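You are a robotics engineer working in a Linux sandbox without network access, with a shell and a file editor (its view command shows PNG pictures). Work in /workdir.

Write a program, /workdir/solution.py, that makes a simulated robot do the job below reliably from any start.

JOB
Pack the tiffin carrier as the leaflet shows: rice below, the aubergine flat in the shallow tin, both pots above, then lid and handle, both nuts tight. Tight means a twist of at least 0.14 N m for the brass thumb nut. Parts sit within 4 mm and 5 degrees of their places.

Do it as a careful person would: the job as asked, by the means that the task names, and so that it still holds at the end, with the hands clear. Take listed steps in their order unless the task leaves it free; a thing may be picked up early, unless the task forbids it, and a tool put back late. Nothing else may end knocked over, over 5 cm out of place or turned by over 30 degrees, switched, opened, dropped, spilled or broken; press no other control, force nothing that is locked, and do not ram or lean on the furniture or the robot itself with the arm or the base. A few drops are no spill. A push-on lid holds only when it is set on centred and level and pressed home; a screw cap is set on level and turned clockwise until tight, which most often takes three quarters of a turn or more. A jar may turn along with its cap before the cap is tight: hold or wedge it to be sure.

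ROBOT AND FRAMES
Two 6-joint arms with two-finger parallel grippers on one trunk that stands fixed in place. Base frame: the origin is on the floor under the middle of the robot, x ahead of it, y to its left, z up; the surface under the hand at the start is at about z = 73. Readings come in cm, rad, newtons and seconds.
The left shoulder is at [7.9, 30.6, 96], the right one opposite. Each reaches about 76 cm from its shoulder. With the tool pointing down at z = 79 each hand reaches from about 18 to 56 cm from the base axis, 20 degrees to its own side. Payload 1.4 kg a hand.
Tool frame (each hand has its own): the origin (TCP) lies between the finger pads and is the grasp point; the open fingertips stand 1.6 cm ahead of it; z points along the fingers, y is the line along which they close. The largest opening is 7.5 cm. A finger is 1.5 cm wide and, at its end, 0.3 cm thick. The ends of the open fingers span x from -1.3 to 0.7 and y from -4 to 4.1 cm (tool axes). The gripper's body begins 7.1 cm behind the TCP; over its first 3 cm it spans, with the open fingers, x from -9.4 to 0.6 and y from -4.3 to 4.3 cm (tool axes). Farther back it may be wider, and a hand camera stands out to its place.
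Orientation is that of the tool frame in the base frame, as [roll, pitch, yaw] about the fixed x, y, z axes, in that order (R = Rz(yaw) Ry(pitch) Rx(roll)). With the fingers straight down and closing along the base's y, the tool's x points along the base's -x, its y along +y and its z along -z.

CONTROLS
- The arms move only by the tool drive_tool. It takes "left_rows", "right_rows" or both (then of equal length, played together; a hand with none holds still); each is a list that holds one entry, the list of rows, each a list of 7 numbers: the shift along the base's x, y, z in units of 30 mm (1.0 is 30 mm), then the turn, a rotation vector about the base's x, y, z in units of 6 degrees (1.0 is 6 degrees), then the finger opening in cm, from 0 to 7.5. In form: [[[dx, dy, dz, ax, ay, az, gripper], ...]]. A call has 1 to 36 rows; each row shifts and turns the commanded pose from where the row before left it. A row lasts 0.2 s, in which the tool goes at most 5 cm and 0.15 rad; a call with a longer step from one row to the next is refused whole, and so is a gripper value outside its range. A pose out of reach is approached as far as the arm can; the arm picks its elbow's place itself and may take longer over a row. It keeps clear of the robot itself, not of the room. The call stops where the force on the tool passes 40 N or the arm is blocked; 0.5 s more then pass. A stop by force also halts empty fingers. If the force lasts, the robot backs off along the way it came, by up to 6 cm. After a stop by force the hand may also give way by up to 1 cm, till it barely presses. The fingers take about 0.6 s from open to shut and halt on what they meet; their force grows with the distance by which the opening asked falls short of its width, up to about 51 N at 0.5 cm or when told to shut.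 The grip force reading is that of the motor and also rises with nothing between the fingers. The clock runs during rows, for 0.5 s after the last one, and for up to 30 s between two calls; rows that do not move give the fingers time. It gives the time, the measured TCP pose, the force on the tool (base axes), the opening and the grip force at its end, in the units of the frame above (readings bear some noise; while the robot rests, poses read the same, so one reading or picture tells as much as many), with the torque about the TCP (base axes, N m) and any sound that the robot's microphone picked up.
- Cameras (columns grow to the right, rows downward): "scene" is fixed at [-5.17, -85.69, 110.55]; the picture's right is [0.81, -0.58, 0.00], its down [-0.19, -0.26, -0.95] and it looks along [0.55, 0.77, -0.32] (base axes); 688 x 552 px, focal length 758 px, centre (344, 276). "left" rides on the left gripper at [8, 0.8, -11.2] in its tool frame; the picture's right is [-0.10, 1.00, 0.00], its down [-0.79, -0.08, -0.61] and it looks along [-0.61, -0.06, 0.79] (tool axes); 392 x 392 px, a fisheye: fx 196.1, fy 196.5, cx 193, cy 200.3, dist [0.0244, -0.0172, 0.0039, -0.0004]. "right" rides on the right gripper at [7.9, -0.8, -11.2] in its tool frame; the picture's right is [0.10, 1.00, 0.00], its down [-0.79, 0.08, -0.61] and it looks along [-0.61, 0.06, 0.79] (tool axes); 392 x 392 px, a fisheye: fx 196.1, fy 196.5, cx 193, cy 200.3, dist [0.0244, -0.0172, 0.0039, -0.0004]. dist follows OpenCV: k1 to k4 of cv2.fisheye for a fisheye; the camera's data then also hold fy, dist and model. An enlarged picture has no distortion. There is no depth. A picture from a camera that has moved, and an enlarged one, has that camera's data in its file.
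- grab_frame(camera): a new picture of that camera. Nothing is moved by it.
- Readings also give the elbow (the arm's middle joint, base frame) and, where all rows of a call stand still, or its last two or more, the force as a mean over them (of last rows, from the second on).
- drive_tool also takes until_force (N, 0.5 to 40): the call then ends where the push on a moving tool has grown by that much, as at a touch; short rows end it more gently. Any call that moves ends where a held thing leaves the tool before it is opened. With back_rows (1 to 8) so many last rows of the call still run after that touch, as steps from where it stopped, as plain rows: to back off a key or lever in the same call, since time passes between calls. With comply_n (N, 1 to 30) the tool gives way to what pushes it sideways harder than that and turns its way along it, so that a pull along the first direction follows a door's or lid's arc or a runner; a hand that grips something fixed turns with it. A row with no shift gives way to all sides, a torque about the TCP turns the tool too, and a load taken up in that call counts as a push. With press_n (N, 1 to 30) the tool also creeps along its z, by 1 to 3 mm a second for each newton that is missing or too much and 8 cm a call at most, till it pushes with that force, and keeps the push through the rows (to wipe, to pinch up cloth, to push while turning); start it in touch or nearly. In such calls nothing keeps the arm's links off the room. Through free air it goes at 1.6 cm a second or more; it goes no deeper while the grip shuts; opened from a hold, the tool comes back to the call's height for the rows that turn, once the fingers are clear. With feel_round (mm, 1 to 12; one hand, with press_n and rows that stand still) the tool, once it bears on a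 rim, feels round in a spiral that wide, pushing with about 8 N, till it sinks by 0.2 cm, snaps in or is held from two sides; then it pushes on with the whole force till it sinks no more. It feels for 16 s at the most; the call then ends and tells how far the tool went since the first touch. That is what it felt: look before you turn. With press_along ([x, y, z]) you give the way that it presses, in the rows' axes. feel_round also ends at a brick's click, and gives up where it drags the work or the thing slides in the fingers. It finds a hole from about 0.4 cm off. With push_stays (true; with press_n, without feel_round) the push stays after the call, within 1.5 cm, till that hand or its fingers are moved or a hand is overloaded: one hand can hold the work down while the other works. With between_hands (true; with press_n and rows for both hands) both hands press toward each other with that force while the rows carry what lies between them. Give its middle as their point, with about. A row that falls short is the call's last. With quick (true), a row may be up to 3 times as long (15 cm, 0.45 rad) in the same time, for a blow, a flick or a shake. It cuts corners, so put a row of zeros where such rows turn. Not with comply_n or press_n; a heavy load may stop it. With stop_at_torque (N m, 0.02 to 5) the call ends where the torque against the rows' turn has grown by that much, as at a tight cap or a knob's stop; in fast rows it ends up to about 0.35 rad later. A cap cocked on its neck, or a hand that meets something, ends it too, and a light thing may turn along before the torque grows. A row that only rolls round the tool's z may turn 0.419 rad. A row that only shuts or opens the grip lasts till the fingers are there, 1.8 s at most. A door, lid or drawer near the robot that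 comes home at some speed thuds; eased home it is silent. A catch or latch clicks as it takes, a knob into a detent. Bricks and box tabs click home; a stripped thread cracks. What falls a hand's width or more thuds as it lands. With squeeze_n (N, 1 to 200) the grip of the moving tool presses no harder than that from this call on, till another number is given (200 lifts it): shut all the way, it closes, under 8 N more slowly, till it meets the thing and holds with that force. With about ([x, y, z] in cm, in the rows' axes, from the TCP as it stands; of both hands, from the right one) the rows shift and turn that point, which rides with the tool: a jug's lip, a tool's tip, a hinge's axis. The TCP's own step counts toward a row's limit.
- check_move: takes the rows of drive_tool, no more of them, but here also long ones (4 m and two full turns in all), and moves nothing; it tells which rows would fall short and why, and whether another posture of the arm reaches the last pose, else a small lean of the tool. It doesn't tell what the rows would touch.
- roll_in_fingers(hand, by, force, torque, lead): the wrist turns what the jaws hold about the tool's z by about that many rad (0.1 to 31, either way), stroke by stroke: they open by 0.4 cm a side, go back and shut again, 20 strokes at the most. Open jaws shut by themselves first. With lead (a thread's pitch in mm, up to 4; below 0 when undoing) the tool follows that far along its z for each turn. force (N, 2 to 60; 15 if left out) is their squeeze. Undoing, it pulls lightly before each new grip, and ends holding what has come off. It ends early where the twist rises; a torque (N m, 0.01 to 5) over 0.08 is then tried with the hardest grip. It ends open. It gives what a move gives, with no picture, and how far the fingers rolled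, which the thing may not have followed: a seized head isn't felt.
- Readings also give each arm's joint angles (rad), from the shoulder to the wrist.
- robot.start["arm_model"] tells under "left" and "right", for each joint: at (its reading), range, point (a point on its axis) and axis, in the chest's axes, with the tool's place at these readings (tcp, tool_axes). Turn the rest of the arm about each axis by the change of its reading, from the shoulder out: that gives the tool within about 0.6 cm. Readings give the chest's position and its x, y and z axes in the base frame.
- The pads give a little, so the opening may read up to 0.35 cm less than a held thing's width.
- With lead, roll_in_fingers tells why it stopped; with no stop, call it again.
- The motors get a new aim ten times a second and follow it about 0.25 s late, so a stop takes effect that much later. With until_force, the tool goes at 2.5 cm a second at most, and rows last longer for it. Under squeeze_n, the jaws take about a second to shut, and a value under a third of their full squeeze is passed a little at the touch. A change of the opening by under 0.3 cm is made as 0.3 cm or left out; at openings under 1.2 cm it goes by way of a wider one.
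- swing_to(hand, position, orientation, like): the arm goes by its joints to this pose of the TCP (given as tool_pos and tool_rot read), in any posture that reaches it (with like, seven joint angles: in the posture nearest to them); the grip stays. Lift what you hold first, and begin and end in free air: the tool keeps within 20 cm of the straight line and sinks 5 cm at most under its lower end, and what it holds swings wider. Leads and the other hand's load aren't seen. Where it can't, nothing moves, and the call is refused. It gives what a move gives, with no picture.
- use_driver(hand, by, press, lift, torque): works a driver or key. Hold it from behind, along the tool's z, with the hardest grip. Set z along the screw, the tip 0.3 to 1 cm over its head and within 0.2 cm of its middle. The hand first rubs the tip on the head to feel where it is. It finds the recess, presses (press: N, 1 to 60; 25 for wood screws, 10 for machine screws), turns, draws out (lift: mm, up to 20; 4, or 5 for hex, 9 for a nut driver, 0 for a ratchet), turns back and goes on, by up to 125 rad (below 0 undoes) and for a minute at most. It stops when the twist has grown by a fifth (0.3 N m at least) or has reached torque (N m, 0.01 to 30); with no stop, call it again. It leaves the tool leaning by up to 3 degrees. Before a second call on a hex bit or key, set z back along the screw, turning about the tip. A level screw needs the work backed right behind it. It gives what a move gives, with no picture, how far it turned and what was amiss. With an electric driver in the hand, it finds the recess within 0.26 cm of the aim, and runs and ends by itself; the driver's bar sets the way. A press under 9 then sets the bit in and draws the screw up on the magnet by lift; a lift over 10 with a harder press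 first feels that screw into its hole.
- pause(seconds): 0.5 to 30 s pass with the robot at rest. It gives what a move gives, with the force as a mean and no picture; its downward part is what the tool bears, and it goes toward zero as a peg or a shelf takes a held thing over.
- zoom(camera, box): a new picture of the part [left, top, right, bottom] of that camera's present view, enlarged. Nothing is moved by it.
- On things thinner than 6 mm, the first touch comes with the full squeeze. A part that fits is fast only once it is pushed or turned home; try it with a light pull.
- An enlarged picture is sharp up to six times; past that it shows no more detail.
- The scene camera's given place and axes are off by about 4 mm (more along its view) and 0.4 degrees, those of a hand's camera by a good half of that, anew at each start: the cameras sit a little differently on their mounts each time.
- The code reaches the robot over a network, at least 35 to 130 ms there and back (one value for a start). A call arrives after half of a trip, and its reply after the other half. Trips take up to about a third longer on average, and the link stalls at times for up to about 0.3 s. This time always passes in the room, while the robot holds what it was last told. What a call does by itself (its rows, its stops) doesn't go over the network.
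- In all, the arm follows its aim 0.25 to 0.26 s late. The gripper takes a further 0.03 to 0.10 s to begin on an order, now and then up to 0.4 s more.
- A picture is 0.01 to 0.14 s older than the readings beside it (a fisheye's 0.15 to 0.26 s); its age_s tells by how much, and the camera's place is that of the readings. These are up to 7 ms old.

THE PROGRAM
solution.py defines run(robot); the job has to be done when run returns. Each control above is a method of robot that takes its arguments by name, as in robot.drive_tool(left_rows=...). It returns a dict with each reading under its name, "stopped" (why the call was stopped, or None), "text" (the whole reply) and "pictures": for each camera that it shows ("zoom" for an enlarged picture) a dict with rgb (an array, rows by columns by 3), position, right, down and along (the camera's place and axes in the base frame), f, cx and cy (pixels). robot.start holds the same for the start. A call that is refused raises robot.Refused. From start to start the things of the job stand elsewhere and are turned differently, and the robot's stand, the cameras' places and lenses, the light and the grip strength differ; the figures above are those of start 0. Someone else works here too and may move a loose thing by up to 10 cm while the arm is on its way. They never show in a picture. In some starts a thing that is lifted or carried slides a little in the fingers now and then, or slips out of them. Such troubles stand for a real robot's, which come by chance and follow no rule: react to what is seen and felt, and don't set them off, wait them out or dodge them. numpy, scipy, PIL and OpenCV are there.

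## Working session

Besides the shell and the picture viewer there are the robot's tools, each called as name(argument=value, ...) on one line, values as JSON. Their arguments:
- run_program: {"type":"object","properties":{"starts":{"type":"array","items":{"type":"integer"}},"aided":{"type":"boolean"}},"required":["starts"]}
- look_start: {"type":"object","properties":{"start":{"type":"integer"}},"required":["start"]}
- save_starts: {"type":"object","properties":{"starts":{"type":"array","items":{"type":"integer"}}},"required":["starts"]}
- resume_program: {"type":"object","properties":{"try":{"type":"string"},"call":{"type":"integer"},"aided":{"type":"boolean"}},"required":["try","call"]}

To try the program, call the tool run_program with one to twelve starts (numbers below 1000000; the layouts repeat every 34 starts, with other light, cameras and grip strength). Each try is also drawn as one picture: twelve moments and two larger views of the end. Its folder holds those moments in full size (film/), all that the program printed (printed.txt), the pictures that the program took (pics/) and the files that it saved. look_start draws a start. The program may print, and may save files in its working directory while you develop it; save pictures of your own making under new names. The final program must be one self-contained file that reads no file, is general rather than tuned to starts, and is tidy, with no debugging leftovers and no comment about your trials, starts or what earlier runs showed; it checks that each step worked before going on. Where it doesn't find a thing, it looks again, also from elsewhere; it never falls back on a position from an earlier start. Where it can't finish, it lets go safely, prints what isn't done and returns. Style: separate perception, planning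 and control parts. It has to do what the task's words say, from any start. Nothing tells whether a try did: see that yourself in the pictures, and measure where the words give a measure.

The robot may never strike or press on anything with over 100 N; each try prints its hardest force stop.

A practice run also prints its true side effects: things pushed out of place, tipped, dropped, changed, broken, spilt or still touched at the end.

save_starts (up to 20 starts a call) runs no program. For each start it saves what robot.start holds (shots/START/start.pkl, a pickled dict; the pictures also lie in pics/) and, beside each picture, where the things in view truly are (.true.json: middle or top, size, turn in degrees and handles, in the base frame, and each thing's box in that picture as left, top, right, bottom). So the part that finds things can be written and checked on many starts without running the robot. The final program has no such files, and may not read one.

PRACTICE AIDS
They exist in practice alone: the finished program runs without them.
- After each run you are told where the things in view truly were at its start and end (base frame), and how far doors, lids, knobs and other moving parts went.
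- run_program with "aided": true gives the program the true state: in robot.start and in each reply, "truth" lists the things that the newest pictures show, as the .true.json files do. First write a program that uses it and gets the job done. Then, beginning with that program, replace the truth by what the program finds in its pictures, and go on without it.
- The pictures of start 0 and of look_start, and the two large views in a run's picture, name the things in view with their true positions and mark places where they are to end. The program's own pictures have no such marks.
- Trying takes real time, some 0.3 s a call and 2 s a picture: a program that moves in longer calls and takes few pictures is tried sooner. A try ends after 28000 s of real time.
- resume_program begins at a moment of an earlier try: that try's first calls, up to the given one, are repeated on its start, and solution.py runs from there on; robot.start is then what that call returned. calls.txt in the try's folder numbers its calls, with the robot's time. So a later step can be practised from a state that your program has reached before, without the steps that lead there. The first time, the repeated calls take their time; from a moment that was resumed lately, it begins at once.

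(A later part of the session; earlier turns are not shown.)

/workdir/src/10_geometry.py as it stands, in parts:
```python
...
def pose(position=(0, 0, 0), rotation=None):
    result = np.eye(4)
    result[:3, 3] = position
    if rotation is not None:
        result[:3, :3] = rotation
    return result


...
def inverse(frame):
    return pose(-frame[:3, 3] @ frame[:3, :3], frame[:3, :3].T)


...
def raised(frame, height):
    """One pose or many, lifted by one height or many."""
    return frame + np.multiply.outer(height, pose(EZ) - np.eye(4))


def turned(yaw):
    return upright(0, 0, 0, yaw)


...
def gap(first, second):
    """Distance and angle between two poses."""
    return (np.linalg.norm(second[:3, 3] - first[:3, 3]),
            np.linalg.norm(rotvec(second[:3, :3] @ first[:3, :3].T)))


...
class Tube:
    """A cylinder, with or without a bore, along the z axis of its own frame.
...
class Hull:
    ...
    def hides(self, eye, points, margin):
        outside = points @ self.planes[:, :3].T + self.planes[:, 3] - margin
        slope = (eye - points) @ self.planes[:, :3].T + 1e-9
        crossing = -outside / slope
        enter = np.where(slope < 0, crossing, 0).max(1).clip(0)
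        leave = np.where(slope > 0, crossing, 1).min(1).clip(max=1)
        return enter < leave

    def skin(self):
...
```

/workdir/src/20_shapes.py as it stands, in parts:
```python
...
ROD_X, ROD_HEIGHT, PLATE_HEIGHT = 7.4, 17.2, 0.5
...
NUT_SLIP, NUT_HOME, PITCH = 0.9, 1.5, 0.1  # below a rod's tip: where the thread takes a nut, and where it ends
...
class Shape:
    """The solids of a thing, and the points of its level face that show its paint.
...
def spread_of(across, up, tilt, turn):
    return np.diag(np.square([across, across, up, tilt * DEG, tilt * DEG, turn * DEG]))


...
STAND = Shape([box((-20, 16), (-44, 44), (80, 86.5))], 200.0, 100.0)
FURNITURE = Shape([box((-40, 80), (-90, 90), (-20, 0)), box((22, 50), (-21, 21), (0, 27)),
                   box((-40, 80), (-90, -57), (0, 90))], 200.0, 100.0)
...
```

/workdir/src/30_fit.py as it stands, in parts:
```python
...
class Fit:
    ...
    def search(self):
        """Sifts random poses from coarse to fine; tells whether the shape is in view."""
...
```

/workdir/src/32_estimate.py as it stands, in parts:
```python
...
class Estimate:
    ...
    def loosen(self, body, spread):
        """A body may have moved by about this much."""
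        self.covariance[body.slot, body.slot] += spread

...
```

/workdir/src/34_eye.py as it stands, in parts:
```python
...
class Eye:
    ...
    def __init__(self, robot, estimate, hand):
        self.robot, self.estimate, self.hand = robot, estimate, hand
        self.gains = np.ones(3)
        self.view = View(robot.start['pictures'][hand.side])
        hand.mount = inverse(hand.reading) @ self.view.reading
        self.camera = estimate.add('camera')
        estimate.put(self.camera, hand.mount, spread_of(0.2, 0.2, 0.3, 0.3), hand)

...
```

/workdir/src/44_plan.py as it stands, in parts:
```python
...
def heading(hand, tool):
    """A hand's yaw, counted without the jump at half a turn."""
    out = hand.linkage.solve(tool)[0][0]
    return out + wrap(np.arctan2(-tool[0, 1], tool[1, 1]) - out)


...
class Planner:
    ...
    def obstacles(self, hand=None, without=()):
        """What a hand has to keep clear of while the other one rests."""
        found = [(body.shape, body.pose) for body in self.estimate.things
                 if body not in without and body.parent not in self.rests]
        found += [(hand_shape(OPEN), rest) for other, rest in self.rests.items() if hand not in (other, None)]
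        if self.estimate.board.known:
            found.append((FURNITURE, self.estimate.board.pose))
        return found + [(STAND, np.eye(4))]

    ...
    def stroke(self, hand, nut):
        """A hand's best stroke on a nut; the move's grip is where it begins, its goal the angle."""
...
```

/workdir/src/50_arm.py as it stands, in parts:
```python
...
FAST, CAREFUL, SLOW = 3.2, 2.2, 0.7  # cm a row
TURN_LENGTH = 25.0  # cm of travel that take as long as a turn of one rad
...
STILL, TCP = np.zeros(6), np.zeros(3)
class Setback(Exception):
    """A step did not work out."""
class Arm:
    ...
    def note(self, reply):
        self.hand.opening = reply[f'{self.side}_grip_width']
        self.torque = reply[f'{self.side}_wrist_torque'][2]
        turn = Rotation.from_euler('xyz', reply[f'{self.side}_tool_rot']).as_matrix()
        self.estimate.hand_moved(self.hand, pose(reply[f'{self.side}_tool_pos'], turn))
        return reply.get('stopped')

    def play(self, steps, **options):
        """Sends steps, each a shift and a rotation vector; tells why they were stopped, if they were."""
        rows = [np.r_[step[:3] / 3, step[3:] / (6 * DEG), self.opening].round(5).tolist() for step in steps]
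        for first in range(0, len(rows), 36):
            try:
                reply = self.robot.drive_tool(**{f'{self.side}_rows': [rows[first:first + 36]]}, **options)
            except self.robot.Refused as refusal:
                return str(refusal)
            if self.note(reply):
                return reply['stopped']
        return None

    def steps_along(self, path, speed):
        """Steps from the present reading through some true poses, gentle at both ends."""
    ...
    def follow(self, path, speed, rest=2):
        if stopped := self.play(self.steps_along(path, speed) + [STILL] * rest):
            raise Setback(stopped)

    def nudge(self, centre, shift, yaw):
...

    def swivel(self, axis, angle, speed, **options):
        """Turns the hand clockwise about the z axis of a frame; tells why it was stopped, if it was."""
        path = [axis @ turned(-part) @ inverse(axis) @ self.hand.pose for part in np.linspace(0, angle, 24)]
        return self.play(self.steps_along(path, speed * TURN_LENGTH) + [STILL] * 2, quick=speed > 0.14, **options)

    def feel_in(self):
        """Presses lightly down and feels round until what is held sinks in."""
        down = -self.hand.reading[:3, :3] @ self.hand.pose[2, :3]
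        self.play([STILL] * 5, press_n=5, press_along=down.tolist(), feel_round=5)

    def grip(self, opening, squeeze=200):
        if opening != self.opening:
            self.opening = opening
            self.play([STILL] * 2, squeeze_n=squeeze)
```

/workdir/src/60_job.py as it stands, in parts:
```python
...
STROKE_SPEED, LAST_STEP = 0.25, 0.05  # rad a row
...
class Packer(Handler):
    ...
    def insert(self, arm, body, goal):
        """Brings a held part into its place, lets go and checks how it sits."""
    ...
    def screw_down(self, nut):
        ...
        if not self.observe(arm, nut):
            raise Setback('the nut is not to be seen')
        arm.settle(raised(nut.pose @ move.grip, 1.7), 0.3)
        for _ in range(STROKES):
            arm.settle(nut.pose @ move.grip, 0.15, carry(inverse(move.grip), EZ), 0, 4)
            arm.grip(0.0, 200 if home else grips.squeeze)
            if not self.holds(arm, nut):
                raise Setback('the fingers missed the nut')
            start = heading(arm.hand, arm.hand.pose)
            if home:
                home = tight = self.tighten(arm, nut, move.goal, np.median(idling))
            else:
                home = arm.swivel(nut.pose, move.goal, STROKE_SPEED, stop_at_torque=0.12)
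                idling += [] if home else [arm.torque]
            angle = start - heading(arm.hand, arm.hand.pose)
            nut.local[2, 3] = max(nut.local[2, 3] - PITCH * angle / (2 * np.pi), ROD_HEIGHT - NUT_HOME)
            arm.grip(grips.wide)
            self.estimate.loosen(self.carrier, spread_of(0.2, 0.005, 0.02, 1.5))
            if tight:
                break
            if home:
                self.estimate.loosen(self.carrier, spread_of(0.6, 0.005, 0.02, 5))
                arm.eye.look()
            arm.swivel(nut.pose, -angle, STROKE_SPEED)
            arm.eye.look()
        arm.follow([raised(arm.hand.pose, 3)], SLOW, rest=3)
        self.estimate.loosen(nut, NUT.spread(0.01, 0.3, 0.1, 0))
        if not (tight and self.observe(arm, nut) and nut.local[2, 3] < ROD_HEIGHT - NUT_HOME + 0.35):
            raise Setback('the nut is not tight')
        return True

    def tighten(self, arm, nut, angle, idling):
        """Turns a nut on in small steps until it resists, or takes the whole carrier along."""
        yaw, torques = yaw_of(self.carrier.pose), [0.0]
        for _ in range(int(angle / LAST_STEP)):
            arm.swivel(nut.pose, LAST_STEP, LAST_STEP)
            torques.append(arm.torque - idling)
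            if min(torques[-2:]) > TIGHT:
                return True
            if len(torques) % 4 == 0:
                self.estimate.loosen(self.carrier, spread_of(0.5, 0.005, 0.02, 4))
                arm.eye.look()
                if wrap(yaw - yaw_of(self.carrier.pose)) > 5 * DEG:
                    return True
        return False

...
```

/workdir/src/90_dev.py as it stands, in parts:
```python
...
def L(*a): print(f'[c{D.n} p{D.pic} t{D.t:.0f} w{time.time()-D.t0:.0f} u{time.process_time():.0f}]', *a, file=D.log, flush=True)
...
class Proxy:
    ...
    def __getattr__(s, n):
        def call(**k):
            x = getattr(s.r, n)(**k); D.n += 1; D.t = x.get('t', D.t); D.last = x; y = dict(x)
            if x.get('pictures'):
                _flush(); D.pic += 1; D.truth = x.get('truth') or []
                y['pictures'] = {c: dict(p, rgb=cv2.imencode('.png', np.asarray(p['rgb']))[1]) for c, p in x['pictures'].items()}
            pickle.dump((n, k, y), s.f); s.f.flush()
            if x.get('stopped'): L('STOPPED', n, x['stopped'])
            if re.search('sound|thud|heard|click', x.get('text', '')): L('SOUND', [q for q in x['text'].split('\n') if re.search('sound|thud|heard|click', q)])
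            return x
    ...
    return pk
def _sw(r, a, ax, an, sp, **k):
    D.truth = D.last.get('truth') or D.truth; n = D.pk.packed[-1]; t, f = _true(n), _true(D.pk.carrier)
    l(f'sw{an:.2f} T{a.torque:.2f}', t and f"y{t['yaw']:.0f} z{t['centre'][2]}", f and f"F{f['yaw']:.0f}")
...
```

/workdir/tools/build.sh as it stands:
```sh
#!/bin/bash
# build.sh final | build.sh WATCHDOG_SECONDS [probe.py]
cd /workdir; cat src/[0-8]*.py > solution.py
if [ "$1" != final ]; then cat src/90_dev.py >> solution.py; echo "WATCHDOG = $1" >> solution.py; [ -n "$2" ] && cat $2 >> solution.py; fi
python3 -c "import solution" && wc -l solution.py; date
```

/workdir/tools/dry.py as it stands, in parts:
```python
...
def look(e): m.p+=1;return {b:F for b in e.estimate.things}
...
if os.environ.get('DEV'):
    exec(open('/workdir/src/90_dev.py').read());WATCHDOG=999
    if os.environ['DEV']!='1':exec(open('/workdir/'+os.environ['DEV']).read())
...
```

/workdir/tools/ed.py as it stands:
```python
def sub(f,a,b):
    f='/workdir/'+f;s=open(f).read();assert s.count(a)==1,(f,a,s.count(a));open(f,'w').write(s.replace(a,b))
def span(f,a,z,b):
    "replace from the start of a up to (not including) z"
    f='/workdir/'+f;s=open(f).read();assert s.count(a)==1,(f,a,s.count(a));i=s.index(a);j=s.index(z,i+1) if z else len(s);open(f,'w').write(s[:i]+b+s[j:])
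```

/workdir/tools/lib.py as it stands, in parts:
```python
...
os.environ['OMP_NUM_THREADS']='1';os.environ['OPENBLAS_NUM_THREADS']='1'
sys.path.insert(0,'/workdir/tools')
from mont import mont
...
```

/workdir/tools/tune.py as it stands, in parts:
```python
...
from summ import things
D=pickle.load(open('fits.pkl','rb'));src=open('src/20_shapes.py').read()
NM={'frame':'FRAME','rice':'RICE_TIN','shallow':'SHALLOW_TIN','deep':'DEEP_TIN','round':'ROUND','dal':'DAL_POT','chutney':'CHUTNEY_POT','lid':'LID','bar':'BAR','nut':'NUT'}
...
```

```bash
cd /workdir && cat > /tmp/e.py <<'E'
import sys; sys.path.insert(0,'/workdir/tools')
from ed import *
sub('src/10_geometry.py',"""        leave = np.where(slope > 0, crossing, 1).min(1).clip(max=1)
        return enter < leave
""","""        leave = np.where(slope > 0, crossing, 1).min(1)
        return (enter < leave) & (leave < 1)  # a camera's own housing hides nothing
""")
sub('src/34_eye.py',"spread_of(0.2, 0.2, 0.3, 0.3)","spread_of(0.2, 0.45, 0.3, 0.3)")
sub('src/20_shapes.py',"FURNITURE = Shape(","SHOULDER = Shape([Tube(5.5, -12, 8)], 5.5, 8.0)\nFURNITURE = Shape(")
sub('src/44_plan.py',"        return found + [(STAND, np.eye(4))]","        return found + [(STAND, np.eye(4))] + [(SHOULDER, pose(each.linkage.base)) for each in self.rests]")
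sub('src/50_arm.py',"""            if self.note(reply):
                return reply['stopped']
""","""            self.note(reply)
            if reply['stopped'] or 'out of reach' in reply['text']:
                return reply['stopped']
""")
sub('src/50_arm.py',"        return reply.get('stopped')\n","")
sub('src/50_arm.py',"""        if stopped := self.play(self.steps_along(path, speed) + [STILL] * rest):
            raise Setback(stopped)
""","""        stopped = self.play(self.steps_along(path, speed) + [STILL] * rest)
        distance, angle = gap(self.hand.pose, path[-1])
        if stopped or distance > 3 or angle > 0.25:
            raise Setback(stopped or 'the arm fell short')
""")
span('src/50_arm.py',"    def swivel(","    def feel_in",'''    def turning(self, axis, angle, speed):
        """Steps that turn the hand clockwise about the z axis of a frame."""
        path = [axis @ turned(-part) @ inverse(axis) @ self.hand.pose for part in np.linspace(0, angle, 24)]
        return np.array(self.steps_along(path, speed * TURN_LENGTH))

    def swivel(self, steps, **options):
        return self.play([*steps, STILL, STILL], quick=bool(abs(steps[:, 3:]).max() > 0.14), **options)

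''')
sub('src/60_job.py',"""            start = heading(arm.hand, arm.hand.pose)
""","""            start, stroke = heading(arm.hand, arm.hand.pose), arm.turning(nut.pose, move.goal, STROKE_SPEED)
""")
span('src/60_job.py',"            if home:\n                home = tight","        arm.follow([raised(arm.hand.pose, 3)], SLOW, rest=3)",'''            if home:
                free, tight = False, self.tighten(arm, nut, move.goal, np.median(idling))
            else:
                free = not arm.swivel(stroke, stop_at_torque=0.12)
                idling += [arm.torque] * free
            home, angle = not (home or free), start - heading(arm.hand, arm.hand.pose)
            nut.local[2, 3] = max(nut.local[2, 3] - PITCH * angle / (2 * np.pi), ROD_HEIGHT - NUT_HOME)
            arm.grip(grips.wide)
            self.estimate.loosen(self.carrier, spread_of(0.2, 0.005, 0.02, 1.5))
            if tight:
                break
            if not free:
                self.estimate.loosen(self.carrier, spread_of(0.6, 0.005, 0.02, 5))
                arm.eye.look()
            arm.swivel(-stroke[::-1] if free else arm.turning(nut.pose, -angle, STROKE_SPEED))
            arm.eye.look()
''')
sub('src/60_job.py',"arm.swivel(nut.pose, LAST_STEP, LAST_STEP)","arm.swivel(arm.turning(nut.pose, LAST_STEP, LAST_STEP))")
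sub('src/90_dev.py',"def _sw(r, a, ax, an, sp, **k):\n","def _sw(r, a, st, **k):\n    an = -st[:, 5].sum()\n")
sub('src/90_dev.py',"            if re.search('sound|","            if 'out of reach' in x.get('text', ''): L('SHORT', x['text'][x['text'].index('(row'):][:90].split('\\n')[0])\n            if re.search('sound|")
E
python3 /tmp/e.py && cat tools/dry.py && (time python3 tools/dry.py 0 3 6 8 26) 2>&1 | tail -20
```

```text
# logic/planner dry run with ideal perception and an ideal arm
from lib import *
from summ import things
import signal
V=os.environ.get('V')
class Mock:
    class Refused(Exception):pass
    def __init__(s,n):
        s.start=pickle.load(open(f'/workdir/shots/{n}/start.pkl','rb'));s.r=dict(s.start);s.r.pop('pictures');s.t=0;s.p=0;s.c=0
    def drive_tool(s,**k):
        s.c+=1;s.t+=.6
        for side in SIDES:
            if side+'_rows' in k:
                T=read_pose(s.r,side);rows=k[side+'_rows'][0];s.t+=.2*len(rows);assert len(rows)<=36
                for r in rows:
                    q=3 if k.get('quick') else 1
                    assert np.linalg.norm(r[:3])*3<5*q and np.linalg.norm(r[3:6])*6*DEG<(.419 if abs(unit(r[3:6])@T[:3,2])>.999 else .15*q) and 0<=r[6]<=7.5,r
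                    T[:3,3]+=np.array(r[:3])*3;T[:3,:3]=rot(np.radians(r[3:6])*6)@T[:3,:3]
                s.r=dict(s.r);s.r[side+'_tool_pos']=T[:3,3];s.r[side+'_tool_rot']=Rotation.from_matrix(T[:3,:3]).as_euler('xyz');s.r[side+'_grip_width']=max(r[6],s.w);s.r['stopped']=None
                if k.get('feel_round'):s.r[side+'_tool_pos']=T[:3,3]-1.2*EZ;s.k=0
                if k.get('stop_at_torque'):s.k+=1;s.r['stopped']='torque' if s.k>12 else None
                s.r[side+'_wrist_torque']=[0,0,.4*(s.k>12)]
        return s.r
    w=k=0
    def roll_in_fingers(s,**k): return dict(s.r,text='tight',stopped=None)
    def pause(s,**k): return s.r
class F: good=True;share=1;quality=.8;painted=1;merit=1.3;surprise=0;convincing=True
def look(e): m.p+=1;return {b:F for b in e.estimate.things}
def cu(e,*a): m.p+=1
def fb(e):
    pl=[t for t in TR if 'platter' in t['name']][0]['centre'];e.estimate.put(e.estimate.board,upright(pl[0]+3.5,pl[1]-34.2,73),spread_of(0,0,0,0))
def disc_(e,*a):
    for b in e.estimate.missing:
        t=next((t for t in TR if shape_of(t['name']) is b.shape),None)
        if t is None:
            print('unseen',b.name,end=' ');p=PK.planner.parking_spots(b)[-1]
        else:
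            TR.remove(t);p=true_pose(t)
            if t['tilt']:
                d=carry(inverse(e.estimate.board.pose),t['centre'])[:2]/BOARD_HALF;k=abs(d).argmax();ax=np.eye(3)[k]*np.sign(d[k])*np.sin(t['tilt']*DEG)+EZ*np.cos(t['tilt']*DEG)
                p=pose(t['centre']-ax*b.shape.height/2,tipping(ax))
        e.estimate.put(b,p,spread_of(0,0,0,0))
Eye.look=look;Eye.close_up=cu;Eye.track=lambda *a:F;Eye.calibrate=lambda e:0;Eye.find_board=fb;Eye.find_platter=lambda e:0;Eye.discover=disc_
def wrapm(c,n,f):
    o=getattr(c,n)
    def g(*a,**k):
        t=time.process_time();r=o(*a,**k);TM[n]=TM.get(n,0)+time.process_time()-t;f(r,*a);return r
    setattr(c,n,g)
def init(r,s,rb):
    global PK;PK=s
wrapm(Packer,'__init__',init)
wrapm(Planner,'site',lambda r,s,*a:print('site',None if r[0] is None else (*r[0][:2,3].round().astype(int).tolist(),round(yaw_of(r[0])/DEG)),[b.name for b in r[1]],end=' '))
def rt(r,s,h,e):
    if r is None:print('NOWAY',h.side,[(p[:3,3].round(1),round(heading(h,p)/DEG),round(np.arcsin(-p[2,0])/DEG),h.linkage.solve(p)[0].round(2),h.room(p).round(2)) for p in (h.pose,e)]);pickle.dump((s,h,e),open('/tmp/noway.pkl','wb')) if 0 else 0;raise SystemExit
wrapm(Planner,'route',rt);wrapm(Planner,'lookouts',lambda *a:0);wrapm(Planner,'parking',lambda *a:0)
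CO={}
def sb(s,msg):
    Exception.__init__(s,msg)
    if 'no grip' in msg:
        b=next(b for b in PK.loose if b.name in msg);g=LEAFLET[len(PK.packed)][2];pl=PK.planner;gr=GRIPS[b.kind]
        print('NOGRIP',b.name,b.pose[:3,3],b.pose[:3,2],[(h.side,pl.pick_costs(h,b).min(0)[:11].round(1),descent_costs(h,PK.carrier.pose@g@gr.poses,OVER_RODS-g[2,3],gr.narrow,pl.obstacles(h,[b])).min(0)[:11].round(1)) for h in PK.arms]);raise SystemExit
if not os.environ.get('GO'):Setback.__init__=sb
if V:wrapm(Planner,'watch',lambda r,s,*a:print([(t[:2,3].tolist(),round(heading(h,t)/DEG),round(np.arcsin(-t[2,0])/DEG),h.room(t).round(2).item()) for h,t in s.rests.items()]))
wrapm(Planner,'packing',lambda r,*a:CO.__setitem__(r.grip.tobytes()+r.hand.side.encode(),r.cost))
def pk(r,s,arm,b,g,*a):
    print(f"{b.name[:4]}:{arm.side[0]}{round(np.arcsin(-g[2,0])/DEG):d}/{CO.get(g.tobytes()+arm.side.encode(),0):.1f}",end=' ');CO.clear()
_pk0=Handler.pick
def pick(s,arm,b,g,*a): m.w=GRIPS[b.kind].width;return _pk0(s,arm,b,g,*a)
Handler.pick=pick;wrapm(Handler,'pick',pk);wrapm(Handler,'set_down',lambda r,s,a,b,p:print('>',end=' '))
IM=[]
def px(p):return np.c_[200-3.3*p[:,1],260-3.3*p[:,0]].astype('i4')
def dr(sh,p,c):cv2.polylines(IM[-1],[cv2.convexHull(px(carry(p,sh.skin())))],True,c,1,cv2.LINE_AA)
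def ds(r,s,*a):
    IM.append(np.full((260,400,3),255,'u1'));cv2.putText(IM[-1],str(n),(5,20),0,.7,(0,0,0))
    for b in s.estimate.things:dr(b.shape,b.pose,(0,0,0))
    for h in s.estimate.hands:cv2.circle(IM[-1],px(h.linkage.base[None])[0].tolist(),int(3.3*45),(200,200,200))
    if r[0] is not None:dr(FRAME,r[0],(0,0,255))
wrapm(Planner,'site',ds);wrapm(Handler,'set_down',lambda r,s,a,b,p:dr(b.shape,p,(255,0,0)) if b.shape is not FRAME else 0)
if os.environ.get('DEV'):
    exec(open('/workdir/src/90_dev.py').read());WATCHDOG=999
    if os.environ['DEV']!='1':exec(open('/workdir/'+os.environ['DEV']).read())
for n in map(int,sys.argv[1:]):
    os.makedirs(f'/tmp/dry/start{n}',exist_ok=True);os.chdir(f'/tmp/dry/start{n}')
    signal.alarm(400);TM={};TR=things(n);m=Mock(n);print(n,end=' ')
    try:run(m)
    except SystemExit:pass
    print(f'| {m.t:.0f}s {m.c}c {m.p}p',{k:round(v) for k,v in TM.items()} if V else '',flush=True)
if IM:mont(IM,'/workdir/pics/m.jpg',4)
0 site (37, -9, -60) [] fram:r11/0.0 > rice:l22/1.8 shal:l22/1.7 aube:l11/3.9 aube:l44/6.0 aube:l33/4.5 deep:r11/1.5 dal :r0/2.2 chut:r0/2.3 lid:r11/1.4 hand:r0/1.5 nut:r11/1.8 nut:r11/1.9 The carrier is packed, and both nuts are tight.
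| 725s 331c 293p 
3 site (34, -6, 150) ['lid', 'nut'] lid:r11/0.0 > nut:r11/0.0 > fram:l11/0.0 > rice:l22/1.8 shal:l11/1.7 aube:l-11/3.1 aube:l11/3.6 aube:l22/3.8 deep:r22/2.1 dal :r33/3.2 chut:r0/2.1 lid:r11/1.4 hand:l22/1.3 nut:r11/1.6 nut:r0/1.9 The carrier is packed, and both nuts are tight.
| 781s 352c 311p 
6 site (39, 0, -90) ['handle'] hand:r11/0.0 > fram:l33/0.0 > rice:l22/2.0 shal:l11/1.5 aube:l11/3.6 aube:l44/6.0 aube:l22/3.5 deep:r22/1.9 dal :r33/3.5 chut:r11/2.7 lid:r22/1.6 hand:r22/1.4 nut:r11/1.7 nut:r22/2.1 The carrier is packed, and both nuts are tight.
| 761s 341c 302p 
8 site (32, -6, 150) ['lid'] lid:r0/0.0 > fram:l22/0.0 > rice:l22/1.8 shal:l11/1.6 aube:l-11/3.6 aube:l11/3.4 aube:l44/4.5 deep:r0/1.8 dal :r0/2.8 chut:r0/2.1 lid:r11/1.5 hand:l22/1.4 nut:r90/0.0 > unseen nut nut:r11/1.8 nut:l22/2.5 The carrier is packed, and both nuts are tight.
| 799s 363c 312p 
26 site (32, -6, 150) [] fram:r11/0.0 > rice:l22/2.4 shal:l11/1.6 aube:l-11/3.3 aube:l11/3.6 aube:l22/3.6 deep:r11/1.5 dal :r33/3.1 chut:r0/2.2 lid:r11/1.5 hand:l22/1.4 nut:r11/1.6 nut:r11/1.8 The carrier is packed, and both nuts are tight.
| 742s 330c 295p 

real	1m21.787s
user	1m21.164s
sys	0m0.267s
```

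```bash
cd /workdir && tools/build.sh 4500 && python3 -c "import ast;ast.parse(open('solution.py').read())" && tail -3 solution.py | cut -c1-100; df -h /workdir | tail -1
```

```text
2373 solution.py
_wrap(Arm, 'feel_in', post=lambda r, a: l([q[-30:] for q in D.last['text'].split('\n') if 'first tou
_wrap(Planner, 'opening', post=lambda r, *a: l(f'open{r:.1f}'))
WATCHDOG = 4500
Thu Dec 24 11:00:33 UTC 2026
/dev/vda        252G  4.3G   77G   6% /
```

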